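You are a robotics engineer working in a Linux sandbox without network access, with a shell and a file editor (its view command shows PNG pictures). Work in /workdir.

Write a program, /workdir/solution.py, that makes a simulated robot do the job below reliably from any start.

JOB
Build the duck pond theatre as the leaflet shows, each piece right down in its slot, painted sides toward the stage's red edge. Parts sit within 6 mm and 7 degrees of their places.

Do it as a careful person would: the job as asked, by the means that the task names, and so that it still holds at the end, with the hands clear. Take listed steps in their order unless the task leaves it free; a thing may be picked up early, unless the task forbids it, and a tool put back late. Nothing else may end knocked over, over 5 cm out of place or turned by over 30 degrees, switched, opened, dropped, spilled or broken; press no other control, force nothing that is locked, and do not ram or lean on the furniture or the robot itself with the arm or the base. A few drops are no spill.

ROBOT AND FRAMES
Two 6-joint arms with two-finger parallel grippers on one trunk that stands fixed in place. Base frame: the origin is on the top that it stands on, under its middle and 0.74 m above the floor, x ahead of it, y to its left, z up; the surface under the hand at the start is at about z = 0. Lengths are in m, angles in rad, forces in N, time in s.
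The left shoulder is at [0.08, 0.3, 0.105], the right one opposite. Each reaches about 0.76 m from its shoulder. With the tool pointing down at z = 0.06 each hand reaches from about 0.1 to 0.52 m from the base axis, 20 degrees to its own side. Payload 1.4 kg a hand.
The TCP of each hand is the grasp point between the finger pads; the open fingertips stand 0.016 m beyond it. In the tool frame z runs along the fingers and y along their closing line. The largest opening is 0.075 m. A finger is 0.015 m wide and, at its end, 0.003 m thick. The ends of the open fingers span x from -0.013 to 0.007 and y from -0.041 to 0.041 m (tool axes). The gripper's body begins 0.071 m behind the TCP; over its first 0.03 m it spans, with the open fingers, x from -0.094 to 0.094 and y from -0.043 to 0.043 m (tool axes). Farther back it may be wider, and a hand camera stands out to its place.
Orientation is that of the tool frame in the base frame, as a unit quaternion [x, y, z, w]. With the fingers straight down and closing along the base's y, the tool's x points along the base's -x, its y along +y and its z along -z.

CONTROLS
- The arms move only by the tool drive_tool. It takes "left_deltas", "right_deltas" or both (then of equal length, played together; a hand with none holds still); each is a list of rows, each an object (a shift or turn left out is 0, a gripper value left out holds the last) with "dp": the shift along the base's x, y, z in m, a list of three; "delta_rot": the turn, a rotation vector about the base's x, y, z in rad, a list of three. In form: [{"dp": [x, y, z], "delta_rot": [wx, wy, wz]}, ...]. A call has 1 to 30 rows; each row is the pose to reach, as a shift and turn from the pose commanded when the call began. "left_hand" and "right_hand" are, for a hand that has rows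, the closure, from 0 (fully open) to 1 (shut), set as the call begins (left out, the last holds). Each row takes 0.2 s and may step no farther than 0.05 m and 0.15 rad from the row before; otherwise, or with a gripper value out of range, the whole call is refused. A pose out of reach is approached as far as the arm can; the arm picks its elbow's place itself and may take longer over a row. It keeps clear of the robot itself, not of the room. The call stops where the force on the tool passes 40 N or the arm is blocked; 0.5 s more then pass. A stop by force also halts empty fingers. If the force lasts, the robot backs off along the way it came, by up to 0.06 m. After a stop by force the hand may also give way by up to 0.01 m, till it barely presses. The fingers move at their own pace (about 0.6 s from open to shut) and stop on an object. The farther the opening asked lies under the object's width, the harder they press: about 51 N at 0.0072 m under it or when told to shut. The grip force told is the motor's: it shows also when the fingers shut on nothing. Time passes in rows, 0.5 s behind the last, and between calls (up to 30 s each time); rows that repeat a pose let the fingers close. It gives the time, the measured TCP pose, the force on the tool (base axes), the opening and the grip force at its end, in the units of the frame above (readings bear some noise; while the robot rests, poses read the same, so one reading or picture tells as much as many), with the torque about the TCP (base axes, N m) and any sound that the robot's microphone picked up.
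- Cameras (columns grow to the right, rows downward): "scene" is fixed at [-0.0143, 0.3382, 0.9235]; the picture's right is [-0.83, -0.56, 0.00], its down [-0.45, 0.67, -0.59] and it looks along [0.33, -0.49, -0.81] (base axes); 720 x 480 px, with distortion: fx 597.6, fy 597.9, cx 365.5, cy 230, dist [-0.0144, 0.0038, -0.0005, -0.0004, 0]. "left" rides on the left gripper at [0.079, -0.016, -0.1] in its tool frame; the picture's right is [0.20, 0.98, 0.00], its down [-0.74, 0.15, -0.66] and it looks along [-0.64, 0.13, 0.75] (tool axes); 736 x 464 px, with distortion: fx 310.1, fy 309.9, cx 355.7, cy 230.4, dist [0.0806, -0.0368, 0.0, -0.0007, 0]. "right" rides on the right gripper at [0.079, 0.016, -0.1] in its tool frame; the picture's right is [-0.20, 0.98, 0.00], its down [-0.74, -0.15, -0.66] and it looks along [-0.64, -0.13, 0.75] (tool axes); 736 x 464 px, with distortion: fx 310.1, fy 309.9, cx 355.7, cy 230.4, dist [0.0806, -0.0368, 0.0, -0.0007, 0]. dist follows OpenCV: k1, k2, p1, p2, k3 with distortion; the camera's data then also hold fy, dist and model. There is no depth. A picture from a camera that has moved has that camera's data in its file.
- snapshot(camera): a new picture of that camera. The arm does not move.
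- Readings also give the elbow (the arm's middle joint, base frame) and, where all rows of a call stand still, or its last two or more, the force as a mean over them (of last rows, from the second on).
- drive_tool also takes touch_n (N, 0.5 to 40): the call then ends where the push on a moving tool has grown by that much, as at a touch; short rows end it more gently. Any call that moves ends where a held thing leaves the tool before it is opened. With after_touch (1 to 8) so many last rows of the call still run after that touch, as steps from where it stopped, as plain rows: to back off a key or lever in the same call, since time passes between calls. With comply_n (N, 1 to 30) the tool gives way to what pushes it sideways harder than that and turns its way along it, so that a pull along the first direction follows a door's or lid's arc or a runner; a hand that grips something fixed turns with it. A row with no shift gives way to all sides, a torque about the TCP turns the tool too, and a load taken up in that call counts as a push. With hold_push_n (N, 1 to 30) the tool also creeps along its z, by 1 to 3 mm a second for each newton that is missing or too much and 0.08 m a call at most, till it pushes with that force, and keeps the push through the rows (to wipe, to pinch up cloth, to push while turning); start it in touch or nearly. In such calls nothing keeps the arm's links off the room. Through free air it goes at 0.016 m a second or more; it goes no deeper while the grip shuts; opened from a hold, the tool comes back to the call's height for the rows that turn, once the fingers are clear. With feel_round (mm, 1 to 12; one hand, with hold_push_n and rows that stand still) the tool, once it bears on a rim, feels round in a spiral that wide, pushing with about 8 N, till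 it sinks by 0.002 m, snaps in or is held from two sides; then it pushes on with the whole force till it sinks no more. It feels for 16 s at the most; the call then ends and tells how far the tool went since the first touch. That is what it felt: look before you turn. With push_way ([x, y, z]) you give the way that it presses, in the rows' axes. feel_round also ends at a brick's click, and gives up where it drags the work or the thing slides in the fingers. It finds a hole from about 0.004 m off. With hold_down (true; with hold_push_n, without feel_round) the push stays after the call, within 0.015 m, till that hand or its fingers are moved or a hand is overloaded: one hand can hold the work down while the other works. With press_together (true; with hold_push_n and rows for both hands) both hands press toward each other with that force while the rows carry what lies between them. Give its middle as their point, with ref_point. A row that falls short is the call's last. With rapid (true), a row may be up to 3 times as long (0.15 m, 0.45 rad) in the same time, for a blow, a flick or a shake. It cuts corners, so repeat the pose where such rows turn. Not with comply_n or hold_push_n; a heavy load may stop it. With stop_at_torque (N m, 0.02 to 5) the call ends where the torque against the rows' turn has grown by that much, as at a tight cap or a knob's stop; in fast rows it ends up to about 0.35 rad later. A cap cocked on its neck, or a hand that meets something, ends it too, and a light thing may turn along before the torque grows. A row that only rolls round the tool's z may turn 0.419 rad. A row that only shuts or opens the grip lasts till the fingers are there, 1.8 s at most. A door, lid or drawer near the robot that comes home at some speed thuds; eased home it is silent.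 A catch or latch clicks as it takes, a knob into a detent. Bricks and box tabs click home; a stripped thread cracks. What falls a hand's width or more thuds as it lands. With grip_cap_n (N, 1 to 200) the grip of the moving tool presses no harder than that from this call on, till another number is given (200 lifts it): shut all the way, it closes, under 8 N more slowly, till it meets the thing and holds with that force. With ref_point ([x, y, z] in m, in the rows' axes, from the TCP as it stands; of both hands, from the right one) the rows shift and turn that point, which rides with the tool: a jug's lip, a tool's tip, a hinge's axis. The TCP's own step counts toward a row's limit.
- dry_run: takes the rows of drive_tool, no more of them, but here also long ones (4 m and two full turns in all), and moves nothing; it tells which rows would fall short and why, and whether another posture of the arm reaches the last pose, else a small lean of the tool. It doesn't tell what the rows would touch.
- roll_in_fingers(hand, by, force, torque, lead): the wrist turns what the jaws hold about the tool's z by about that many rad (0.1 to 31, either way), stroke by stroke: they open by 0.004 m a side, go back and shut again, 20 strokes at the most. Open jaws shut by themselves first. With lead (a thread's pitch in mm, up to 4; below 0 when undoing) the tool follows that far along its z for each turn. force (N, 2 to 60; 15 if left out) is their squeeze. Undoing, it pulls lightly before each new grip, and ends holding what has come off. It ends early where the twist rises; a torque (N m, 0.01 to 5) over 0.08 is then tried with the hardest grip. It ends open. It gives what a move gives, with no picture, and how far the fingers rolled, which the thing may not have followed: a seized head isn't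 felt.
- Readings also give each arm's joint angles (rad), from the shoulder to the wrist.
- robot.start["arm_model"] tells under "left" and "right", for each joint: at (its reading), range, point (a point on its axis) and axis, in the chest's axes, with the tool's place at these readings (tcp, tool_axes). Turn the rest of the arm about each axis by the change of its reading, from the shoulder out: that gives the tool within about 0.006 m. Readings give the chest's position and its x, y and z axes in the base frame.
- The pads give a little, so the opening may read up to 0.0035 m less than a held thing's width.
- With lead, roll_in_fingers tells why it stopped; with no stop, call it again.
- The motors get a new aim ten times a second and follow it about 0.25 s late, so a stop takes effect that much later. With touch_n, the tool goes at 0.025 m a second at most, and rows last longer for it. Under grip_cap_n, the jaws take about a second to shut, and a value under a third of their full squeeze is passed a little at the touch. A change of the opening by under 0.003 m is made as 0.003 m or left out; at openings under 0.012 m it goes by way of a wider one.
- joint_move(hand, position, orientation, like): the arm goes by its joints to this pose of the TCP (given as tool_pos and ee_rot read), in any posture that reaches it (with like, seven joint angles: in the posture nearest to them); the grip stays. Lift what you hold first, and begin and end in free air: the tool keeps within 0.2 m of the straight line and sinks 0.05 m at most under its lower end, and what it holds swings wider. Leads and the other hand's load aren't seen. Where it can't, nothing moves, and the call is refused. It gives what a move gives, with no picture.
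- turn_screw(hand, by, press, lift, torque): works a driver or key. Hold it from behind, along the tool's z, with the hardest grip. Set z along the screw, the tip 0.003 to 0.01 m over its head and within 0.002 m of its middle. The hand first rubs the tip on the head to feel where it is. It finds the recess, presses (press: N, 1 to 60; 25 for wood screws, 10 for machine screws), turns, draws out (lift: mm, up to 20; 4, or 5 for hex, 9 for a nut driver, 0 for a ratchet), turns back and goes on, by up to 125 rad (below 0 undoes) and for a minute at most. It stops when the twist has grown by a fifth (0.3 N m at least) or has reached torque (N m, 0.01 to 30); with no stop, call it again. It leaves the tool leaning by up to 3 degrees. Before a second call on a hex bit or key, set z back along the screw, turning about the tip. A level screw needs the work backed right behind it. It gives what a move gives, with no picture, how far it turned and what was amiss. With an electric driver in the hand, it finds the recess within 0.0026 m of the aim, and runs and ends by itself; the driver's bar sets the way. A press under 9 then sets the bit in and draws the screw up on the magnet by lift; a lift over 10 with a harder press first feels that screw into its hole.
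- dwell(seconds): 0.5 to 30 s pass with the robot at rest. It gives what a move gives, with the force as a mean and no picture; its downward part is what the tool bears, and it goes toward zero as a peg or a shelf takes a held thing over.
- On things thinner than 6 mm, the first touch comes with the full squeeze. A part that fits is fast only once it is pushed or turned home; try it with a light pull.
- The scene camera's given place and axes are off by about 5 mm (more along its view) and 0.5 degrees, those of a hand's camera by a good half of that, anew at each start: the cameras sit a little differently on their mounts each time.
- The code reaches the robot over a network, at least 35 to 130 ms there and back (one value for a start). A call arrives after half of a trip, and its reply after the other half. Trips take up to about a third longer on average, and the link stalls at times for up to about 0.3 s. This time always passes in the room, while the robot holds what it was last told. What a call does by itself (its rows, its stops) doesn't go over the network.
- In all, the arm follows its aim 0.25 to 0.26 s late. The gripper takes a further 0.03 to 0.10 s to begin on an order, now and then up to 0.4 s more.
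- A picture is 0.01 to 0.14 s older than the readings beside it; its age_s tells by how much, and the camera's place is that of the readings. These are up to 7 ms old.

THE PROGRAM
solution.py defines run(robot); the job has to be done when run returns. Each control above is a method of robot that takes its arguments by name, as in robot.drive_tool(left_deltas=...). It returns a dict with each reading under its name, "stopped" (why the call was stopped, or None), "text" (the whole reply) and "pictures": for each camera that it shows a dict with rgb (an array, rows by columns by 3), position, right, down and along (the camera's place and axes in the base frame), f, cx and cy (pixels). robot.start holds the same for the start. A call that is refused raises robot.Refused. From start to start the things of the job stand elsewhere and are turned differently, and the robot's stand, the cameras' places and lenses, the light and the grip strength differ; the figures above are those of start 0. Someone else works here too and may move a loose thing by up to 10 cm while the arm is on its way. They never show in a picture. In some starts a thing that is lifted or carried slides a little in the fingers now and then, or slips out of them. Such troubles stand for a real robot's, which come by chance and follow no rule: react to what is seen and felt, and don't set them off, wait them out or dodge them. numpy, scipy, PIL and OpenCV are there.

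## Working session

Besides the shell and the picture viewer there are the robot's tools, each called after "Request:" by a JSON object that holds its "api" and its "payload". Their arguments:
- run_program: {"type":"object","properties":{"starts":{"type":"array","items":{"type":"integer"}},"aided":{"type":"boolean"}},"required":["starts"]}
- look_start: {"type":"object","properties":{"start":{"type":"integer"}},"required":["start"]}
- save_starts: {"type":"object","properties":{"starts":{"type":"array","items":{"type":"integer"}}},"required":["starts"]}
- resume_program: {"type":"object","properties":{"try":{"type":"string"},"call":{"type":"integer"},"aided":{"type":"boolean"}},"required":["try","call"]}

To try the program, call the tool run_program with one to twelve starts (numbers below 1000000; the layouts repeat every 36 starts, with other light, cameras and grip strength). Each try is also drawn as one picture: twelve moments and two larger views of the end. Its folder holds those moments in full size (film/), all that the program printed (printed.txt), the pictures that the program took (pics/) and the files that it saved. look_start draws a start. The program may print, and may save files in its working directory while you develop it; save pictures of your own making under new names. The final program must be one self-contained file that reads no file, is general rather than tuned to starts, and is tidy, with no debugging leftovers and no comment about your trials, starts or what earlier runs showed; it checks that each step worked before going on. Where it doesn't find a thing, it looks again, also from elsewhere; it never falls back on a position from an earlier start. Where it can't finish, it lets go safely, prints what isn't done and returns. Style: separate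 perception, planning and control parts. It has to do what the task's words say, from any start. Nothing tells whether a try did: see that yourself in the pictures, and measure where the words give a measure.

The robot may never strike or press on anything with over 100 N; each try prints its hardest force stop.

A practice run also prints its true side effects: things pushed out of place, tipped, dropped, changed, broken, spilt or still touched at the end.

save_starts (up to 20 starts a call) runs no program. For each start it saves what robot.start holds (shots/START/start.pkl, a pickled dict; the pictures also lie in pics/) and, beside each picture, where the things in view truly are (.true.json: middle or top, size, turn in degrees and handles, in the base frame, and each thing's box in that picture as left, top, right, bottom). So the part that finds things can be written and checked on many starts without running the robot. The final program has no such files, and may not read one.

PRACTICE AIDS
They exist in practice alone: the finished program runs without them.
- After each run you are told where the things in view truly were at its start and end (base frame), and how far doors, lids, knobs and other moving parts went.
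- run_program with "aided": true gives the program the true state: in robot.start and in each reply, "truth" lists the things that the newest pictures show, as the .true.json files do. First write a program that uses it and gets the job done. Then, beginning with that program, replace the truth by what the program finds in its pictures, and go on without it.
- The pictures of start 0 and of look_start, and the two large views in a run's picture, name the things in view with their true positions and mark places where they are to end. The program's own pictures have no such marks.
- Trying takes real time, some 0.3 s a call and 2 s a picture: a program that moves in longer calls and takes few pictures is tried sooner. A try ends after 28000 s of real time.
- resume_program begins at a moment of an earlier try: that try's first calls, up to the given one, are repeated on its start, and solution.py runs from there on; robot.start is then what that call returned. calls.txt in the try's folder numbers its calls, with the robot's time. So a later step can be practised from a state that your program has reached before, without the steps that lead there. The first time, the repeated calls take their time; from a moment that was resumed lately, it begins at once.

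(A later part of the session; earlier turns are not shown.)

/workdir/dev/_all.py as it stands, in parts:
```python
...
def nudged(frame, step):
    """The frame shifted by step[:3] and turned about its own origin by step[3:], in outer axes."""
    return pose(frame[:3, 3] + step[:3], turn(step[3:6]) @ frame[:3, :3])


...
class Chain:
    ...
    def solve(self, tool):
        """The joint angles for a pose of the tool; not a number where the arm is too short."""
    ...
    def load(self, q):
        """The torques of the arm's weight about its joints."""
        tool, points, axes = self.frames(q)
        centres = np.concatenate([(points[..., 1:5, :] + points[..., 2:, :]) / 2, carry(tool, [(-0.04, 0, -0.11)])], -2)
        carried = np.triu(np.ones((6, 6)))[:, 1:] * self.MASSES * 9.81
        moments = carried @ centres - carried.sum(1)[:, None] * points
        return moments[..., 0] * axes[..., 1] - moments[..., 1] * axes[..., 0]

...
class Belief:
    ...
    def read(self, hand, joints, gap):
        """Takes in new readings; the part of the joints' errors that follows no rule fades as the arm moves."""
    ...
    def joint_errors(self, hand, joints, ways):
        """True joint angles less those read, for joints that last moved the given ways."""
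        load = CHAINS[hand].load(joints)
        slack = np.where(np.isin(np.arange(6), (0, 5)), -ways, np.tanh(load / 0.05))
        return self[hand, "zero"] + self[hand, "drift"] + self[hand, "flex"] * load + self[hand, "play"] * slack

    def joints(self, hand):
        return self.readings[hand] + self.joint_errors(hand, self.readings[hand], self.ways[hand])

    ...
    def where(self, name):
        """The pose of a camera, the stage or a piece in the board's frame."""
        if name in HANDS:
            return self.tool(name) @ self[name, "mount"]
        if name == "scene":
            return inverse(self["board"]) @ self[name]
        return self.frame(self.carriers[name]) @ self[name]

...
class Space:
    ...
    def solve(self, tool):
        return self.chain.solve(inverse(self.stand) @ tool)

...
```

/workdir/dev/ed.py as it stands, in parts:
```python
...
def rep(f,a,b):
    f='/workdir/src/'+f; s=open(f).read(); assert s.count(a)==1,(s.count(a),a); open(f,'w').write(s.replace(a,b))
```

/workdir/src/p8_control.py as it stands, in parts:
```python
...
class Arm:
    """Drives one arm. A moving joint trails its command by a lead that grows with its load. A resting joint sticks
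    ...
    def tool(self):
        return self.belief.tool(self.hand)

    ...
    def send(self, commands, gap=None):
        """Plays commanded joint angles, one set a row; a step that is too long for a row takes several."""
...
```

```bash
cd /workdir; cat src/p8_control.py src/p9_job.py
```

```text
# ======================================================================================
# Control
# ======================================================================================


class Trouble(Exception):
    """A step did not work."""


def read_joints(reply, hand):
    """The joint angles are told coarsely, so they are refined by the tool's pose. The third of seven is not a joint."""
    chain, q = CHAINS[hand], np.delete(reply[hand + "_joint angles"], 2)
    tool = pose(reply[hand + "_tool_pos"], Rotation.from_quat(reply[hand + "_ee_rot"]).as_matrix())
    rates, noise = chain.rates(q), spread([0.17] * 3, [1] * 3)
    return q + rates.T @ np.linalg.solve(rates @ rates.T + noise, difference(tool, chain.tool(q)))


def damped_step(rates, wanted, chosen):
    """The step of the chosen joints that comes nearest to the wanted change."""
    rates = rates * chosen
    return np.linalg.solve(rates.T @ rates + 1e-4 * np.eye(6), rates.T @ wanted)


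class Arm:
    """Drives one arm. A moving joint trails its command by a lead that grows with its load. A resting joint sticks
    till the command is half as far ahead again, so small steps are made by swings that fade out round the aim."""
    LEAD = np.array([0.0045, 0.003, 0.013, 0.008, 0.008, 0.0085])
    LEAD_PER_LOAD = np.array([0, 0.0018, 0, 0.008, 0.018, 0])
    BIAS = np.array([0, -0.002, -0.002, -0.0023, -0.0007, 0])
    SWINGS = np.repeat([1.9, -1.7, 1.5, -1.3, 1.1, -0.9], 2)
    SHOULDER = np.eye(6)[1]

    def __init__(self, robot, hand, belief):
        self.robot, self.hand, self.belief, self.chain = robot, hand, belief, CHAINS[hand]
        self.command, self.extra = None, {1: np.zeros(6), -1: np.zeros(6)}
        self._note(robot.start)

    @property
    def reading(self):
        return self.belief.readings[self.hand]

    @property
    def gap(self):
        return self.belief.gaps[self.hand]

    @property
    def tool(self):
        return self.belief.tool(self.hand)

    def _note(self, reply):
        for hand in HANDS:
            self.belief.read(hand, read_joints(reply, hand), reply[hand + "_finger_gap"])

    def _friction(self, q):
        return self.LEAD + self.LEAD_PER_LOAD * np.abs(self.chain.load(q))

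    def _lead(self, q, ways):
        return self.BIAS + ways * self._friction(q) + np.abs(ways) * np.where(ways > 0, self.extra[1], self.extra[-1])

    def _learn(self, ways):
        """Corrects the leads of the joints that have just moved freely these ways."""
        surprise = self.command - self.reading - self._lead(self.reading, ways)
        for way in (1, -1):
            self.extra[way] += 0.4 * np.where(ways == way, np.clip(surprise, -0.006, 0.006), 0)

    def anchor(self):
        """Makes the present pose the commanded one, which the robot does not tell."""
        q = np.clip(self.reading, self.chain.LOW + 0.01, self.chain.HIGH - 0.01)
        tool = self.chain.tool(q)
        self._note(self.robot.joint_move(hand=self.hand, position=tool[:3, 3].tolist(), like=np.insert(q, 2, 0).tolist(),
                                         orientation=Rotation.from_matrix(tool[:3, :3]).as_quat().tolist()))
        self.command = q

    def send(self, commands, gap=None):
        """Plays commanded joint angles, one set a row; a step that is too long for a row takes several."""
        options = {} if gap is None else {self.hand + "_hand": float(np.clip(1 - gap / WIDEST_GAP, 0, 1))}
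        rows = [self.command]
        for q in np.clip(commands, self.chain.LOW + 0.004, self.chain.HIGH - 0.004):
            step = difference(self.chain.tool(q), self.chain.tool(rows[-1]))
            count = int(max(np.linalg.norm(step[:3]) / 0.044, np.linalg.norm(step[3:]) / 0.135)) + 1
            rows += list(np.linspace(rows[-1], q, count + 1)[1:])
        for first in range(1, len(rows), 30):
            part, origin, self.command = rows[first:first + 30], self.chain.tool(self.command), None
            steps = [difference(tool, origin) for tool in self.chain.tool(part)]
            deltas = [{"dp": step[:3].tolist(), "delta_rot": step[3:].tolist()} for step in steps]
            reply = self.robot.drive_tool(**{self.hand + "_deltas": deltas}, **options)
            self._note(reply)
            if reply["stopped"] or "out of reach" in reply["text"]:
                raise Trouble("the %s arm stopped: %s" % (self.hand, reply["stopped"] or "out of reach"))
            self.command = part[-1]

    def grip(self, gap, rows=3):
        self.send([self.command] * rows, gap)

    def travel(self, space, path):
        """Follows a path of true joint angles, slowly where there is little room."""
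        self.extra = {way: 0.6 * extra for way, extra in self.extra.items()}
        rows = []
        for a, b in zip(path, path[1:]):
            q = np.linspace(a, b, 60)
            tools = self.chain.tool(q)
            shift = np.linalg.norm(np.diff(tools[:, :3, 3], axis=0), axis=1)
            swing = np.linalg.norm(np.diff(tools[:, :3, :3], axis=0), axis=(1, 2)) / np.sqrt(2)
            pace = np.clip(0.9 * minimum_filter1d(space.clearance(q), 9)[1:], 0.007, 0.032)
            times = np.r_[0, np.cumsum(np.maximum(shift, 0.26 * swing) / pace)]
            marks = np.interp(np.linspace(0, times[-1], int(times[-1]) + 2)[1:], times, np.linspace(0, 1, 60))
            q, ways = a + (b - a) * np.r_[marks, 1, 1][:, None], np.sign(b - a)
            rows += list(q - self.belief.joint_errors(self.hand, q, ways) + self._lead(q, ways))
        self.send(rows + rows[-1:])
        self.belief.ways[self.hand] = ways

    def glide(self, tool, pace=0.006):
        """Moves the tool in a straight line to a pose in the board's frame. Tells the ways of the joints that slid."""
        start, before = self.tool, self.reading
        step = difference(tool, start)
        count = int(max(np.linalg.norm(step[:3]), 0.2 * np.linalg.norm(step[3:])) / pace) + 1
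        line = np.array([nudged(start, step * part) for part in np.linspace(0, 1, count + 1)])
        path = self.chain.solve(inverse(self.belief.stand(self.hand)) @ line)
        if np.isnan(path).any():
            raise Trouble("the %s arm does not reach" % self.hand)
        ways, rows = self.belief.ways[self.hand].copy(), []
        moving = np.abs(path - path[0]).max(0) > 0.15 * self._friction(before)
        for last, q in zip(path, path[1:]):
            ways = np.where(moving & (np.abs(q - last) > 1e-4), np.sign(q - last), ways)
            aim = q - self.belief.joint_errors(self.hand, q - (path[0] - before), ways)
            rows.append(np.where(moving, aim + self._lead(aim, np.sign(ways)), before + self.BIAS))
        self.send([rows[0] - 0.8 * moving * (path[1] - path[0])] + rows + rows[-1:] * 2)
        return np.where(moving & (ways * (self.reading - before) > 0.004), np.sign(ways), 0)

    def rates(self, point):
        """How a frame that rides with the tool shifts and turns with each joint, in the board's frame."""
        q, stand = self.belief.joints(self.hand), self.belief.stand(self.hand)
        moved = stand @ self.chain.tool(q + 1e-5 * np.eye(6)) @ point
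        return np.array([difference(frame, self.tool @ point) for frame in moved]).T / 1e-5

    def trim(self, aim, weights, point=np.eye(4)):
        """One correction of a frame that rides with the tool: a glide if it is far from the aim, else a small step
        by as few joints as serve."""
        miss = difference(self.tool @ point, aim)
        if np.linalg.norm(weights @ miss) > 0.006:
            self._learn(self.glide(aim @ inverse(point)))
            SAY("settle", difference(self.tool @ point, aim), "glide")
            return
        rates, friction, wanted = self.rates(point), self._friction(self.reading), -weights @ miss
        weighted = weights @ rates
        scatter = np.square(0.16 * friction * np.linalg.norm(weighted, axis=0)) + (0.005 * friction) ** 2
        steps = [damped_step(weighted, wanted, np.array(chosen)) for chosen in itertools.product((0, 1), repeat=6)][1:]
        step = min(steps, key=lambda s: np.square(weighted @ s - wanted).sum() + scatter[s != 0].sum() + 3e-4 * s @ s)
        swing = (step != 0) * friction * np.where(np.abs(rates[2]) > 0.1, np.sign(rates[2]), np.sign(step))
        ways = np.where(step == 0, self.belief.ways[self.hand], 0)
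        middle = self.belief.joints(self.hand) + step - self.belief.joint_errors(self.hand, self.reading, ways) + self.BIAS
        self.send(middle + np.r_[self.SWINGS, 0][:, None] * swing)
        self.belief.shake(self.hand, ways, step != 0)
        SAY("settle", difference(self.tool @ point, aim), "%.2f>%.2f" % (np.linalg.norm(wanted) / MM, np.linalg.norm(weights @ difference(self.tool @ point, aim)) / MM), step / MM)

    def settle(self, aim, weights, tolerance, tries):
        for _ in range(tries):
            if np.linalg.norm(weights @ difference(self.tool, aim)) > tolerance:
                self.trim(aim, weights)

    def plunge(self, angle):
        """Lowers the tool by the shoulder alone, so that it keeps to one arc however the joint slips."""
        rest, lead = self.reading + self.BIAS, self._friction(self.reading)
        self.send(rest + self.SHOULDER * (lead + angle * np.array([0, 0.4, 0.7, 1, 1])[:, None]))
# ======================================================================================
# The job
# ======================================================================================


class Builder:
    PARKED = np.array([-0.75, -0.35, 1.45, 1.1, 1.57, 0.0])
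    ROUGHLY = np.diag([1, 1, 0.5, 0.05, 0.05, 0.05])
    FEELERS = np.array([(0, 0), (0, 0), (1, 0), (-1, 0), (0, 1.3), (0, -1.3)]) * MM

    def __init__(self, robot):
        self.robot, self.world = robot, World()
        self.belief, self.eyes = self.world.belief, Eyes(robot, self.world)
        self.arms = {hand: Arm(robot, hand, self.belief) for hand in HANDS}
        self.rng = np.random.default_rng(1)

    # Moving about

    def space(self, hand, **options):
        held = self.world.held_by(hand)
        return Space(self.world, hand, self.arms[hand].gap, held, held and self.belief[held.name], **options)

    def go(self, hand, q):
        if q is None or np.isnan(q).any():
            raise Trouble("the %s arm does not reach" % hand)
        space = self.space(hand)
        path = Router(space, self.belief.joints(hand), q, self.rng).route()
        if path is None:
            raise Trouble("no free path for the %s arm" % hand)
        self.arms[hand].travel(space, path)

    def park(self, hand):
        if np.abs(self.belief.joints(hand) - self.PARKED).max() > 0.15:
            self.go(hand, self.PARKED)

    def withdraw(self, hand, space):
        """Draws open fingers off what is between them."""
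        arm, space.LEAST_MARGIN = self.arms[hand], 0.01
        out = space.way_out(arm.tool)[0]
        arm.glide(shifted(arm.tool, -0.035 * arm.tool[:3, 2] if out is None else out))

    # Looking

    def look(self, camera, *pieces):
        sight = self.eyes.look(camera, *pieces)
        if sight.get(self.world.stage) is False:
            SAY("stage missed")
            self.belief.loosen("stage", 60 * World.BRUSHED)
            sight = self.eyes.look(camera, *pieces)
        return sight

    def watch(self, hand, points, facing, pieces=(), **options):
        """Moves a hand to where it sees the points, and looks."""
        self.go(hand, choose_view(self.world, self.space(hand), hand, points, facing, self.rng, **options))
        return self.look(hand, *pieces)

    def prepare(self):
        if not self.eyes.find_board():
            raise Trouble("the stage is not in sight")
        for hand, arm in self.arms.items():
            arm.anchor()
            self.eyes.calibrate_mount(hand)
            arm.glide(shifted(arm.tool, 0.03 * UP), 0.02)
            self.park(hand)
        for hand, arm in self.arms.items():
            side = -CHAINS[hand].side
            for (x, y), (u, v), distance in (((0.03, 0.12), (-0.3, 0.2), 0.33), ((0, 0), (0, 1), 0.25), ((0.03, 0.2), (-0.8, -0.3), 0.25)):
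                spots = np.array(list(itertools.product((-0.08, 0, 0.08), (-0.1, 0, 0.1), [0.03]))) + (x, side * y, 0)
                self.watch(hand, spots, (u, side * v, 1), distance=distance, room=0.039)
                if arm.gap > 0.05:
                    arm.grip(0.014, 5)
                    self.eyes.calibrate_mount(hand)
            self.park(hand)

    def feel(self, piece):
        """Makes sure by the gap between the fingers that the piece is still there."""
        hand = self.world.holder(piece)
        if self.arms[hand].gap < 0.0015:
            self.belief.hand_over(piece.name, None)
            piece.lost = True
            raise Trouble("the %s has slipped out of the %s hand" % (piece.name, hand))

    def check_grip(self, piece):
        """Finds how the piece sits in its hand now, with the other hand's camera and its own."""
        hand, near = self.world.holder(piece), (piece, *self.world.bearers(piece))
        for slide, facing in ((0.006, (-1, 0, 0.3)), (0.012, (-1, 0, 1)), (0.015, (1, 0, 1))):
            self.feel(piece)
            self.belief.let_slip(piece.name, spread(slide, 0, slide, 0, 10 * slide, 0))
            self.world.update()
            points = carry(piece.pose, piece.shape.points[piece.shape.rank < 40 / len(piece.shape.rank)])
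            if self.watch(other(hand), points, piece.pose[:3, :3] @ facing, near).get(piece):
                self.look(hand, *near)
                return
        raise Trouble("the %s is not to be seen in the hand" % piece.name)

    def look_both(self, piece):
        near = (piece, *self.world.bearers(piece))
        sights = [self.look(hand, *near).get(piece) for hand in sorted(HANDS, key=lambda hand: hand == self.world.holder(piece))]
        return any(sights)

    # Taking

    def close_on(self, piece, grasp):
        hand, arm = grasp.hand, self.arms[grasp.hand]
        if abs(arm.gap - grasp.width - Grasp.OPENING) > 0.0025:
            arm.grip(grasp.width + Grasp.OPENING)
        space, planned = self.space(hand), piece.pose
        space.LEAST_MARGIN = 0.02
        out = space.way_out(planned @ grasp.tool)[0]
        if out is None:
            raise Trouble("no way for the fingers to the %s" % piece.name)
        self.go(hand, space.solve(shifted(planned @ grasp.tool, out)))
        if self.look(hand, piece).get(piece) is False or np.linalg.norm(piece.pose[:3, 3] - planned[:3, 3]) > 0.012:
            raise Trouble("the %s is not where it was" % piece.name)
        weights = np.diag([0.5, 1, 0.5, 0.03, 0.03, 0.03]) @ np.kron(np.eye(2), arm.tool[:3, :3].T)
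        arm.settle(shifted(piece.pose @ grasp.tool, out), weights, 0.002, 2)
        arm.glide(piece.pose @ grasp.tool)
        self.look(hand, piece)
        arm.settle(piece.pose @ grasp.tool, weights, 0.0012, 3)
        arm.grip(0, 6)
        SAY("shut", difference(arm.tool, piece.pose @ grasp.tool), arm.gap)
        if not -0.004 < arm.gap - grasp.width < 0.002 or arm.gap < 0.0015:
            raise Trouble("the fingers have missed the %s" % piece.name)

    def take(self, piece, grasp):
        arm = self.arms[grasp.hand]
        self.park(other(grasp.hand))
        self.close_on(piece, grasp)
        self.belief.loosen(piece.name, World.IN_SLOT)
        self.belief.hand_over(piece.name, grasp.hand)
        lifted = shifted(arm.tool, (piece.part.gates[0, 0] + 0.008) * UP)
        arm.glide(lifted, 0.003)
        if arm.tool[2, 3] < lifted[2, 3] - 0.003:
            arm.glide(shifted(lifted, 0.002 * UP), 0.003)
        self.belief.loosen("board", spread(0.0002, 0.0002, 0, 0, 0, 0.0005))
        self.belief.lay_flat(piece.name)
        self.belief.let_slip(piece.name, spread(0.002, 0, 0.002, 0, 0.02, 0))
        self.feel(piece)
        self.look(grasp.hand, piece)
        SAY("grip", difference(self.belief[piece.name], inverse(grasp.tool)))

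    def pass_on(self, piece, grasp):
        giver = self.arms[other(grasp.hand)]
        self.park(grasp.hand)
        self.go(giver.hand, grasp.offer)
        self.check_grip(piece)
        self.close_on(piece, grasp)
        self.feel(piece)
        self.belief.hand_over(piece.name, grasp.hand)
        giver.grip(giver.gap + Grasp.OPENING + 0.001, 4)
        self.belief.lay_flat(piece.name)
        self.withdraw(giver.hand, self.space(giver.hand))
        self.park(giver.hand)

    # Setting in

    def tool_for(self, piece, height, offset=0.0):
        return self.world.goal(piece) @ piece.part.way_in(height, offset) @ inverse(self.belief[piece.name])

    def bring(self, piece):
        """Carries the piece to the roomiest height from which it can sink straight to its seat."""
        hand, (gate, offset) = self.world.holder(piece), piece.part.gates[0]
        space, yielding = self.space(hand, alone=True), self.space(hand, alone=True).near_seat(self.world, piece)
        space.LEAST_MARGIN = yielding.LEAST_MARGIN = 0.02
        q = space.solve(np.array([self.tool_for(piece, gate + rise, offset) for rise in np.arange(0.006, 0.06, 0.004)]))
        room = np.where(np.minimum.accumulate(yielding.clearance(q)) > -0.002, np.minimum(space.clearance(q), 0.022), -1)
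        self.park(other(hand))
        self.go(hand, q[np.argmax(room - 1e-4 * np.arange(len(q)))])

    def line_up(self, piece, gate, offset, feeler):
        """Sets the piece's tip on the arc that leads through the gate. Tells how far the shoulder has to turn."""
        arm, part, tip = self.arms[self.world.holder(piece)], piece.part, pose((0, 0, -gate))
        for trims in range(9):
            point = self.belief[piece.name] @ tip
            rate = arm.rates(point)[:, 1]
            way = rate / -rate[2]
            entry = shifted(self.world.goal(piece) @ part.way_in(gate - 0.001, offset) @ tip, (*feeler, 0))
            aim = nudged(entry, -0.006 * way)
            miss = difference(arm.tool @ point, aim)
            weights = np.diag([1, 0.8, 0.25 if miss[2] < 0 else 0.1, max(0.02, 0.3 * part.span), 0.015, max(0.015, part.span)])
            weights[:, 2] += weights @ (way * (1, 1, 0, 1, 1, 1))
            if np.linalg.norm(weights @ miss) < 0.0006 + 0.00005 * trims or trims == 8:
                SAY("lined", miss, trims, way * MM ** 0)
                return max(miss[2] + 0.011, 0.005) / -rate[2]
            arm.trim(aim, weights, point)
            self.look(arm.hand, piece, *self.world.bearers(piece))

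    def pass_gate(self, piece, gate, offset):
        """Lines the piece up over a gate and lets it plunge through; where it catches, lifts it and aims anew."""
        arm = self.arms[self.world.holder(piece)]

        def height():
            return self.world.offsets(piece)[:, 2].max()

        for attempt, feeler in enumerate(self.FEELERS):
            arm.settle(self.tool_for(piece, gate + 0.006, offset), self.ROUGHLY, 0.004, 1)
            self.feel(piece)
            self.belief.let_slip(piece.name, spread(0.001, 0.0001, 0.001, 0.002, 0.01, 0.002))
            for bearer in self.world.bearers(piece):
                self.belief.loosen(bearer.name, 0.3 * World.IN_SLOT)
            if not self.look_both(piece):
                raise Trouble("the %s has moved in the fingers" % piece.name)
            arm.plunge(self.line_up(piece, gate, offset, feeler))
            SAY("plunged", self.world.offsets(piece).ravel(), attempt)
            if height() > gate - 0.0035:
                arm.glide(self.tool_for(piece, gate - 0.007, offset), 0.003)
                SAY("pushed", self.world.offsets(piece).ravel())
            self.belief.loosen("stage", World.BRUSHED)
            if height() < gate - 0.0035:
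                return
        raise Trouble("the %s does not go in" % piece.name)

    def set_in(self, piece):
        hand = self.world.holder(piece)
        arm = self.arms[hand]
        self.bring(piece)
        self.check_grip(piece)
        if not can_set_in(self.world, piece):
            return
        for gate, offset in piece.part.gates:
            self.pass_gate(piece, gate, offset)
        arm.glide(self.tool_for(piece, 0), 0.003)
        self.belief.let_slip(piece.name, spread(0.002, 0.0003, 0.002, 0.01, 0.02, 0.01))
        for bearer in self.world.bearers(piece):
            self.belief.loosen(bearer.name, World.IN_SLOT)
        seen = self.look_both(piece)
        SAY("sunk", self.world.offsets(piece).ravel(), seen)
        if not seen or not self.world.is_seated(piece, piece.part.gates[-1, 0] - 0.003):
            raise Trouble("the %s is not down in its seat" % piece.name)
        self.belief.hand_over(piece.name, "stage")
        arm.grip(thickness(piece) + Grasp.RELEASE, 4)
        self.withdraw(hand, self.space(hand).near_seat(self.world, piece))
        self.belief.loosen("stage", World.BRUSHED)
        self.belief.loosen(piece.name, spread(0.001, 0.001, 0.003, 0.02, 0.025, 0.01))
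        for bearer in self.world.bearers(piece):
            self.belief.loosen(bearer.name, World.IN_SLOT)
        seen = self.look_both(piece)
        SAY("left", self.world.offsets(piece).ravel(), seen)

    # The whole

    def come_clear(self):
        """After a step has failed: lifts what is held out of its slot and draws empty hands back."""
        for arm in self.arms.values():
            if arm.command is None:
                arm.anchor()
        for hand, arm in sorted(self.arms.items(), key=lambda item: bool(self.world.held_by(item[0]))):
            space = self.space(hand)
            space.LEAST_MARGIN = 0
            if self.world.held_by(hand):
                room = space.clearance(space.line(arm.tool, 0.04 * UP))
                arm.glide(shifted(arm.tool, 0.004 * np.argmax(np.minimum(room, 0.006)) * UP), 0.003)
            elif space.clearance(self.belief.joints(hand)[None])[0] < 0.006:
                arm.grip(arm.gap + 0.006 if arm.gap < 0.02 else None, 4)
                self.withdraw(hand, self.space(hand))

    def advance(self, piece):
        """Does the next thing that the piece needs."""
        self.world.update()
        if piece.lost:
            raise Trouble("the %s is lost" % piece.name)
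        if self.world.holder(piece) and can_set_in(self.world, piece):
            return self.set_in(piece)
        grasp = choose_grasp(self.world, piece, self.rng)
        if grasp is None:
            raise Trouble("no way to grasp the %s" % piece.name)
        SAY("grasp", piece.name, grasp.hand, grasp.tool[:3, 2], carry(grasp.tool, PINCH) * 1000)
        return self.pass_on(piece, grasp) if self.world.holder(piece) else self.take(piece, grasp)

    def is_done(self, piece):
        return not piece.lost and not self.world.holder(piece) and self.world.is_seated(piece)

    def install(self, piece):
        troubled = False
        for _ in range(10):
            if self.is_done(piece):
                break
            try:
                if troubled:
                    self.come_clear()
                self.advance(piece)
                troubled = False
            except (Trouble, self.robot.Refused) as trouble:
                print("Trying again:", trouble)
                troubled = True
        return self.is_done(piece)
```

```bash
cd /workdir; cat dev/fake.py dev/rig.py dev/sol_full.py dev/lib.py dev/ed.py; ls dev runs
```

```text
"""kinematic stand-in used only to shake out code errors"""
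import rig; from rig import *
class Fake:
    class Refused(Exception): pass
    def __init__(s,n):
        s.start=start(n); s.r=dict(s.start); s.c={h:pose(s.r[h+'_tool_pos'],Rotation.from_quat(s.r[h+'_ee_rot']).as_matrix()) for h in HANDS}; s.w=None; s.rows=0
    def _r(s):
        for h in HANDS:
            s.r[h+'_tool_pos']=s.c[h][:3,3]; s.r[h+'_ee_rot']=Rotation.from_matrix(s.c[h][:3,:3]).as_quat(); s.r[h+'_joint angles']=np.insert(CHAINS[h].solve(s.c[h]),2,0)
        return dict(s.r)
    def joint_move(s,hand,position,orientation,like): s.c[hand]=pose(position,Rotation.from_quat(orientation).as_matrix()); return s._r()
    def drive_tool(s,**kw):
        for h in HANDS:
            if h+'_deltas' in kw:
                R=np.array([[0]*6]+[r['dp']+r['delta_rot'] for r in kw[h+'_deltas']]); s.rows+=len(R)-1
                for a,b in zip(R,R[1:]): assert np.linalg.norm((a-b)[:3])<.05 and np.linalg.norm(turn_vector(turn(a[3:])@turn(b[3:]).T))<.15,(a,b)
                s.c[h]=nudged(s.c[h],R[-1])
            if h+'_hand' in kw: s.r[h+'_finger_gap']=.075*(1-kw[h+'_hand']) or S.get('width',.004)-.0008
        return s._r()
    def snapshot(s,camera): return s.start
if __name__=='__main__':
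    lib.Eyes.look=lambda s,c,*a: s.world.update() or dict.fromkeys([s.world.board,s.world.stage,*a],True); lib.Eyes.calibrate_mount=lambda s,h: True
    os.chdir('/tmp'); sys.path.insert(0,'/workdir'); import solution; f=Fake(int(sys.argv[1])); solution.run(f); print('rows',f.rows)
"""dev harness: logs calls, draws fits"""
import lib
from lib import *
import traceback
class Spy:
    def __init__(s,robot): s.r=robot; s.Refused=robot.Refused; s.start=robot.start; s.n=0; s.log=[]; s.last=robot.start; s.b=None; s.t=0; s.pic=None
    def __getattr__(s,name):
        def call(**kw):
            t=time.time(); r=getattr(s.r,name)(**kw); s.n+=1; s.t+=time.time()-t
            if name!='snapshot':
                s.last=r
                if r.get('stopped') or 'out of reach' in r['text']: print('!!',s.n,name,r.get('stopped'),[l for l in r['text'].split('\n') if ':' not in l[:24]])
            else:
                s.pic=r; os.makedirs('fits',exist_ok=True); cv2.imwrite('fits/%04d.png'%s.n,r['pictures'][kw['camera']]['rgb'][...,::-1],[16,1])
            s.log.append((name,kw,{k:v for k,v in r.items() if k not in('pictures','text')})); return r
        return call
S=dict(spy=None,views=[],quiet=False)
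def SAY(tag,*a):
    print('  [%d] %s'%(S['spy'].n,tag),*[np.array2string(x*1000,precision=1) if isinstance(x,np.ndarray) and x.shape==(6,) and i==0 else np.array2string(x,precision=1) if isinstance(x,np.ndarray) else x for i,x in enumerate(a)],flush=True)
def REPORT(fit,attempt):
    spy=S['spy']; v=fit.views[0]; b=spy.b; n=spy.n
    sup=[fit.support(t) for t in fit.targets]; d=(fit.root@fit.state).reshape(-1,6)*1000
    txt='%d %s %s'%(n,v.camera,' '.join('%s:%d/%.2f'%(getattr(t,'name','b')[:5],*x) for t,x in zip(fit.targets,sup)))
    if getattr(fit,'jolted',None): txt+=' J:'+fit.jolted.name[:5]
    print('    look',txt,' '.join(np.array2string(x,precision=1).replace('  ',' ') for x in d),flush=True)
    os.makedirs('fits',exist_ok=True)
    if not os.path.exists('fits/%04d.jpg'%n): cv2.imwrite('fits/%04d.jpg'%n,draw(v,fit.sets,2,flip=v.camera!='scene',text=txt,hid=True)[...,::-1],[1,75])
    be=b.belief; pic=spy.pic['pictures'][v.camera]
    S['views'].append(dict(n=n,merit=getattr(fit,'merit',0),camera=v.camera,pose=v.pose.copy(),sup=sup,readings=dict(be.readings),gaps=dict(be.gaps),ways={k:x.copy() for k,x in be.ways.items()},
        commands={h:a.command for h,a in b.arms.items()},pieces={k:p.pose.copy() for k,p in b.world.pieces.items()},stage=b.world.stage.pose.copy(),carriers=dict(be.carriers),targets=[getattr(t,'name',None) for t in fit.targets],
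        tools={h:be.tool(h) for h in HANDS} if 'board' in be.blocks else None,pic={k:x for k,x in pic.items() if k!='rgb'}))
lib.SAY=SAY; lib.REPORT=REPORT
def rigged(job):
    def run(robot):
        spy=S['spy']=Spy(robot); t=time.time()
        try:
            spy.b=b=Builder(spy); job(b,spy)
        except Exception: traceback.print_exc(file=sys.stdout)
        finally:
            print('calls',spy.n,'real %.0f'%(time.time()-t),'in calls %.0f'%spy.t,'cpu %.0f'%time.process_time(),'MB',__import__('resource').getrusage(0).ru_maxrss//1024)
            pickle.dump(dict(log=spy.log,views=S['views']),open('log.pkl','wb'))
    return run
def folder(run,st='*'): return sorted(glob.glob('/workdir/runs/%03d_start%s'%(run,st)))[0]
class Pic(dict):
    def __missing__(s,k):
        if k!='rgb': raise KeyError(k)
        return cv2.imread(s.path)[...,::-1]
def load(run,st='*'):
    f=folder(run,st); d=pickle.load(open(f+'/log.pkl','rb'))
    for v in d['views']:
        if 'rgb' in v['pic']: v['pic']['rgb']=cv2.imdecode(v['pic']['rgb'],1)
        else: v['pic']=Pic(v['pic']); v['pic'].path=f+'/fits/%04d.png'%v['n']
    return d
def checkpoint(b,tag):
    os.makedirs('state',exist_ok=True)
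    pickle.dump(dict(belief=b.belief.__dict__,lost={k:p.lost for k,p in b.world.pieces.items()},arms={h:(a.command,a.extra) for h,a in b.arms.items()}),open('state/%04d.pkl'%S['spy'].n,'wb'))
    print('== [%d] %s t=%.0f cpu=%.0f'%(S['spy'].n,tag,S['spy'].last['time_s'],time.process_time()),flush=True)
    pickle.dump(dict(log=S['spy'].log,views=S['views']),open('log.pkl','wb'))
def restore(b,run,st,n):
    d=pickle.load(open(folder(run,st)+'/state/%04d.pkl'%n,'rb')); b.belief.__dict__.update(d['belief'])
    for k,p in b.world.pieces.items(): p.lost=d['lost'][k]
    for h,a in b.arms.items(): a.command,a.extra=d['arms'][h]
    b.world.update()
import sys; sys.path.insert(0,'/workdir/dev')
from rig import *
def job(b,spy):
    b.prepare()
    for p in b.world.pieces.values():
        S['width']=thickness(p); checkpoint(b,p.name)
        if not b.install(p):
            print('FAILED',p.name)
            if b.world.holder(p): break
    checkpoint(b,'end')
    for h in HANDS: b.park(h)
run=rigged(job)
import os; os.environ["OPENBLAS_NUM_THREADS"]=os.environ["OMP_NUM_THREADS"]="1"
import glob,pickle,json,os,sys,time
_src="".join(open(f).read()+"\n\n" for f in sorted(glob.glob("/workdir/src/p*.py")))
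if open('/workdir/dev/_all.py').read()!=_src: open('/workdir/dev/_all.py','w').write(_src)
exec(compile(_src,'/workdir/dev/_all.py','exec'))
np.set_printoptions(precision=4,suppress=True,linewidth=180)
def save(n,im): cv2.imwrite('/workdir/pics/'+n+'.png',np.ascontiguousarray(np.clip(im,0,255).astype(np.uint8)[...,::-1]))
def start(n): return pickle.load(open(f'/workdir/shots/{n}/start.pkl','rb'))
def truth(n): return json.load(open(f'/workdir/shots/{n}/pics/000_scene.true.json'))['things']
def stage_xy(n):
    t=[x for x in truth(n) if x['name']=='sky flat'][0]['centre']
    return np.array([t[0]-0.182,t[1]-0.267])
def draw(view,sets,sc=1,flip=True,text='',hid=True):
    im=view.image.copy()
    if hid: m=view.cover<9; im[m]=im[m]*0.75+[0,0,40]
    im=cv2.resize(im,None,fx=sc,fy=sc,interpolation=cv2.INTER_CUBIC); im=np.clip(im,0,255).astype(np.uint8)
    for e in sets:
        if e.view is not view: continue
        px=view.project(e.points()); m=e.misses if e.misses is not None else np.zeros(len(e))
        for p,k in zip(px,m):
            cv2.circle(im,tuple(np.round(((p+.5)*sc-.5)*16).astype(int)),14,(0,0,255) if k<1 else (255,0,0),-1,cv2.LINE_AA,4)
    if flip: im=np.ascontiguousarray(im[::-1,::-1])
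    cv2.putText(im,text,(5,18),0,0.55,(255,0,255),2)
    return im
def grid(ims,cols):
    ims=[cv2.resize(i,ims[0].shape[1::-1]) for i in ims]
    while len(ims)%cols: ims.append(ims[0]*0)
    return np.vstack([np.hstack(ims[i:i+cols]) for i in range(0,len(ims),cols)])
def ortho(view,o,u,v,w,h,scene=None):
    j,i=np.meshgrid(np.arange(w),np.arange(h))
    P=(np.array(o)+j[...,None]*np.array(u)+i[...,None]*np.array(v)).reshape(-1,3)
    m=view.project(P).reshape(h,w,2).astype(np.float32); ok=view.shows(P,1).reshape(h,w)
    return cv2.remap(view.image,m[...,0],m[...,1],cv2.INTER_CUBIC),ok
FITS=[]
def REPORT(fit,attempt): FITS.append(fit)
class Still:
    def __init__(s,st): s.start=st
    def snapshot(s,camera): return s.start
def reads(belief,r):
    for h in HANDS: belief.read(h,CHAINS[h].solve(pose(r[h+'_tool_pos'],Rotation.from_quat(r[h+'_ee_rot']).as_matrix())),r[h+'_finger_gap'])
def sub(f,a,b,new):
    f='/workdir/src/'+f; s=open(f).read(); i=s.index(a); j=s.index(b,i+1) if b else len(s); open(f,'w').write(s[:i]+new+s[j:])
def rep(f,a,b):
    f='/workdir/src/'+f; s=open(f).read(); assert s.count(a)==1,(s.count(a),a); open(f,'w').write(s.replace(a,b))
dev:
__pycache__
_all.py
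arm.py
ba.py
coll.py
crop.py
e1.py
e2.py
ed.py
fake.py
geo.py
kin.py
lag.py
lib.py
mont.py
mosaic.py
poses8.pkl
poses8b.pkl
profiles.pkl
reach.py
rig.py
room.py
show.py
sol_full.py
src_v1
src_v2
t1.py
t10.py
t11.py
t12.py
t13.py
t14.py
t2.py
t20.py
t21.py
t22.py
t23.py
t24.py
t25.py
t26.py
t27.py
t3.py
t4.py
t5.py
t6.py
t7.py
t8.py
t9.py
tabs.py
views.py
views0.pkl
vis.py

runs:
002_start1
004_start0
005_start0
006_start0
007_start0
008_start0
009_start0
010_start0
011_start0
011_start1
011_start2
012_start0
012_start7
013_start0
013_start1
013_start8
013_start9
014_start1
014_start8
014_start9
```

```bash
cd /workdir/dev; cat > /tmp/e.py <<'EOF'
import sys; sys.path.insert(0,'/workdir/dev')
from ed import *
rep('p8_control.py',"""        self.command, self.extra = None, {1: np.zeros(6), -1: np.zeros(6)}
""","""        self.command, self.extra = None, {way: np.zeros(6) for way in (1, 0, -1)}
""")
rep('p8_control.py',"""        middle = self.belief.joints(self.hand) + step - self.belief.joint_errors(self.hand, self.reading, ways) + self.BIAS
        self.send(middle + np.r_[self.SWINGS, 0][:, None] * swing)
""","""        middle = self.belief.joints(self.hand) + step - self.belief.joint_errors(self.hand, self.reading, ways)
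        self.send(middle + self.BIAS + (step != 0) * self.extra[0] + np.r_[self.SWINGS, 0][:, None] * swing)
        self.extra[0] += 0.4 * (step != 0) * np.clip(middle - self.reading, -0.005, 0.005)
""")
EOF
python /tmp/e.py
python - <<'EOF'
s=open('/workdir/dev/fake.py').read()
s=s.replace("""    def _r(s):
        for h in HANDS:
            s.r[h+'_tool_pos']=s.c[h][:3,3]; s.r[h+'_ee_rot']=Rotation.from_matrix(s.c[h][:3,:3]).as_quat(); s.r[h+'_joint angles']=np.insert(CHAINS[h].solve(s.c[h]),2,0)
""","""    def _follow(s,h,tool):
        if not hasattr(s,'q'): s.q={k:CHAINS[k].solve(s.c[k]) for k in HANDS}; s.rng=np.random.default_rng(0)
        c=CHAINS[h].solve(tool)-Arm.BIAS; f=Arm.LEAD+Arm.LEAD_PER_LOAD*np.abs(CHAINS[h].load(c)); d=c-s.q[h]
        s.q[h]=np.where(np.abs(d)>f*1.05,c-np.sign(d)*f*(1+s.rng.normal(0,0.1,6)),s.q[h])
    def _r(s):
        for h in HANDS:
            s._follow(h,s.c[h]); t=CHAINS[h].tool(s.q[h])
            s.r[h+'_tool_pos']=t[:3,3]; s.r[h+'_ee_rot']=Rotation.from_matrix(t[:3,:3]).as_quat(); s.r[h+'_joint angles']=np.insert(s.q[h],2,0)
""")
s=s.replace("""                s.c[h]=nudged(s.c[h],R[-1])
""","""                for r in R[1:]: s._follow(h,nudged(s.c[h],r))
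                s.c[h]=nudged(s.c[h],R[-1])
""")
open('/workdir/dev/fake.py','w').write(s)
EOF
cd /workdir; time python dev/fake.py 0 > /tmp/fake0.txt 2>&1; grep -E "==|Trying|FAILED|!!|plunged|pushed|sunk|left \[|lined|Error|rows" /tmp/fake0.txt | head -90
```

```text
== [17] sky t=0 cpu=7
  [17] grasp sky left [ 0.  -0.8 -0.6] [  0.   0. 114.]
  [25] lined [ 0.3 -0.4  1.5  6.7  8.   3.1] 1 [-0.1  0.1 -1.   1.4  1.2  0. ]
  [26] plunged [-0.2  0.1  8.3  0.1  0.1  6.8] 0
  [27] sunk [0.1 0.5 0.6 0.2 0.5 0.6] True
  [29] left [0.1 0.5 0.6 0.2 0.5 0.6] True
== [29] sun t=0 cpu=11
  [40] lined [  0.2  -0.    0.8  -0.5 -13.9  -0.1] 0 [ 0.2  0.  -1.  -0.   3.5 -0. ]
  [41] plunged [-3.5 -0.  16.2 -3.5 -0.  16.2] 0
  [42] lined [  0.1  -0.   -0.2  -0.7 -28.   -0.1] 1 [ 0.2  0.  -1.  -0.   3.5  0. ]
  [43] plunged [-0.5  0.   9.6 -0.5  0.   9.6] 0
  [44] lined [ -0.1   0.    0.4   1.3 -26.2 -18.8] 1 [ 0.2  0.  -1.  -0.   3.5  0. ]
  [45] plunged [0.4 0.  1.8 0.1 0.  1.8] 0
  [46] sunk [-0.1 -0.4 -0.5 -0.1 -0.4 -0.4] True
  [48] left [-0.1 -0.4 -0.5 -0.1 -0.4 -0.4] True
== [48] hill t=0 cpu=14
  [59] lined [ 0.5  0.4  1.2 -8.1 10.4  0. ] 1 [-0.2 -0.1 -1.  -2.1  2.8  0. ]
  [60] plunged [-0.5 -0.2  5.5 -0.5 -0.2  7.2] 0
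  [61] sunk [0.1 0.3 0.6 0.1 0.3 0.5] True
  [63] left [0.1 0.3 0.6 0.1 0.3 0.5] True
== [63] apple tree t=0 cpu=22
  [63] grasp apple tree left [ 0.  -0.3 -0.9] [ 0.  0. 64.]
  [75] lined [ -0.   -0.    1.4   9.8   1.1 -12.4] 1 [-0.1  0.1 -1.   1.8  1.2 -0. ]
  [76] plunged [-0.3  0.6  7.1 -0.7  0.6  6.5] 0
  [77] sunk [ 0.3  0.1 -0.1  0.3  0.1 -0.1] True
  [79] left [ 0.3  0.1 -0.1  0.3  0.1 -0.1] True
== [79] cherry tree t=0 cpu=26
  [93] lined [-0.   0.   0.4 -3.1 21.5  0.1] 1 [-0.3 -0.  -1.  -0.6  4.2 -0. ]
  [94] plunged [-0.9 -0.1  7.2 -0.9 -0.1  7.3] 0
  [95] sunk [-0.4 -0.  -0.3 -0.4 -0.  -0.3] True
  [97] left [-0.4 -0.  -0.3 -0.4 -0.  -0.3] True
== [97] long wave t=0 cpu=32
  [110] lined [  0.3  -0.    0.5 -10.   15.9  -0. ] 1 [-0.3 -0.1 -1.  -2.   3.6 -0. ]
  [111] plunged [-0.8 -0.6  6.2 -0.8 -0.6  7.5] 0
  [112] sunk [ 0.1 -0.1  0.4  0.1 -0.1  0.4] True
  [114] left [ 0.1 -0.1  0.4  0.1 -0.1  0.4] True
== [114] mother duck t=0 cpu=41
  [114] grasp mother duck left [ 0.  -0.2 -1. ] [ 0.   2.1 18.7]
  [127] lined [ 0.1 -0.4  0.9  7.5  3.2 -0.2] 1 [-0.1  0.1 -1.   2.   0.9  0. ]
  [128] plunged [-0.2  0.3  6.7 -0.2  0.3  6.1] 0
  [129] sunk [ 0.1 -0.3 -0.2  0.1 -0.3 -0.2] True
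  [131] left [ 0.1 -0.3 -0.2  0.1 -0.3 -0.2] True
== [131] first duckling t=0 cpu=48
  [143] lined [  0.2   0.1   0.7 -12.   16.9  -1.5] 1 [-0.3 -0.2 -1.  -3.   3.8  0. ]
  [144] plunged [-0.8 -0.7  6.6 -0.8 -0.7  7.1] 0
  [145] sunk [-0.2  0.2  0.  -0.2  0.2 -0. ] True
  [147] left [-0.2  0.2  0.  -0.2  0.2 -0. ] True
== [147] second duckling t=0 cpu=52
  [159] lined [  0.3   0.    0.2 -10.7  22.6   0.5] 1 [-0.3 -0.2 -1.  -2.1  4.8  0. ]
  [160] plunged [-0.9 -0.5  6.9 -0.9 -0.5  7.3] 0
  [161] sunk [ 0.1 -0.1 -0.2  0.1 -0.1 -0.1] True
  [163] left [ 0.1 -0.1 -0.2  0.1 -0.1 -0.1] True
== [163] left reed t=0 cpu=57
  [175] lined [  0.    0.1  -0.5 -15.4   7.9  -4.1] 1 [-0.1 -0.2 -1.  -3.5  2.1 -0. ]
  [176] plunged [-0.4 -0.7  7.  -0.4 -0.7  7.4] 0
  [177] sunk [ 0.2  0.1 -0.1  0.2  0.1 -0.1] True
  [179] left [ 0.2  0.1 -0.1  0.2  0.1 -0.1] True
== [179] right reed t=0 cpu=61
  [191] lined [ 0.3  0.   0.5 -2.6 27.8 -0.5] 1 [-0.5 -0.  -1.  -0.6  6.5 -0. ]
  [192] plunged [-1.2 -0.1  7.2 -1.2 -0.1  7.2] 0
  [193] sunk [-0.9 -0.1 -0.6 -0.9 -0.1 -0.6] True
  [195] left [-0.9 -0.1 -0.6 -0.9 -0.1 -0.6] True
== [195] short wave t=0 cpu=65
  [207] lined [  0.3   0.2   0.8 -14.7  15.6  -1.5] 1 [-0.3 -0.2 -1.  -3.5  3.8 -0. ]
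  [208] plunged [-0.8 -0.8  6.4 -0.9 -0.8  7.9] 0
  [209] sunk [0.8 0.6 0.5 0.8 0.6 0.3] True
  [211] left [0.8 0.6 0.5 0.8 0.6 0.3] True
== [211] left pillar t=0 cpu=68
  [222] lined [  0.1   0.2   0.8 -15.7   7.8  -0.3] 1 [-0.1 -0.2 -1.  -3.4  1.7 -0. ]
  [223] plunged [-0.3 -0.6  6.9 -0.3 -0.6  7.6] 0
  [224] sunk [-0.1 -0.2  0.8 -0.1 -0.2  0.8] True
  [226] left [-0.1 -0.2  0.8 -0.1 -0.2  0.8] True
== [226] right pillar t=0 cpu=73
  [239] lined [-0.2  0.  -0.5  9.7 16.5  4. ] 2 [-0.7  0.4 -1.   5.2  9.3 -0. ]
  [240] plunged [-2.6  1.4  7.8 -2.5  1.4  7.1] 0
  [241] sunk [ 0.7 -0.3 -0.1  0.6 -0.3 -0.1] True
  [243] left [ 0.7 -0.3 -0.1  0.6 -0.3 -0.1] True
== [243] arch t=0 cpu=76
  [243] grasp arch left [ 0.  -0.8 -0.6] [ 0.   0.  19.6]
  [253] lined [ 0.  -0.3  0.  14.2  4.3 -1.2] 1 [ 0.  -0.1 -1.   2.   0.8 -0. ]
  [254] plunged [ 0.5 -1.2  6.   0.2 -1.1  0.5] 0
  [255] sunk [-0.2 -0.4  0.5 -0.1 -0.4  1. ] True
  [257] left [-0.2 -0.4  0.5 -0.1 -0.4  1. ] True
== [257] end t=0 cpu=82
rows 3369
real	1m22.562s
user	1m17.608s
sys	0m4.531s
```

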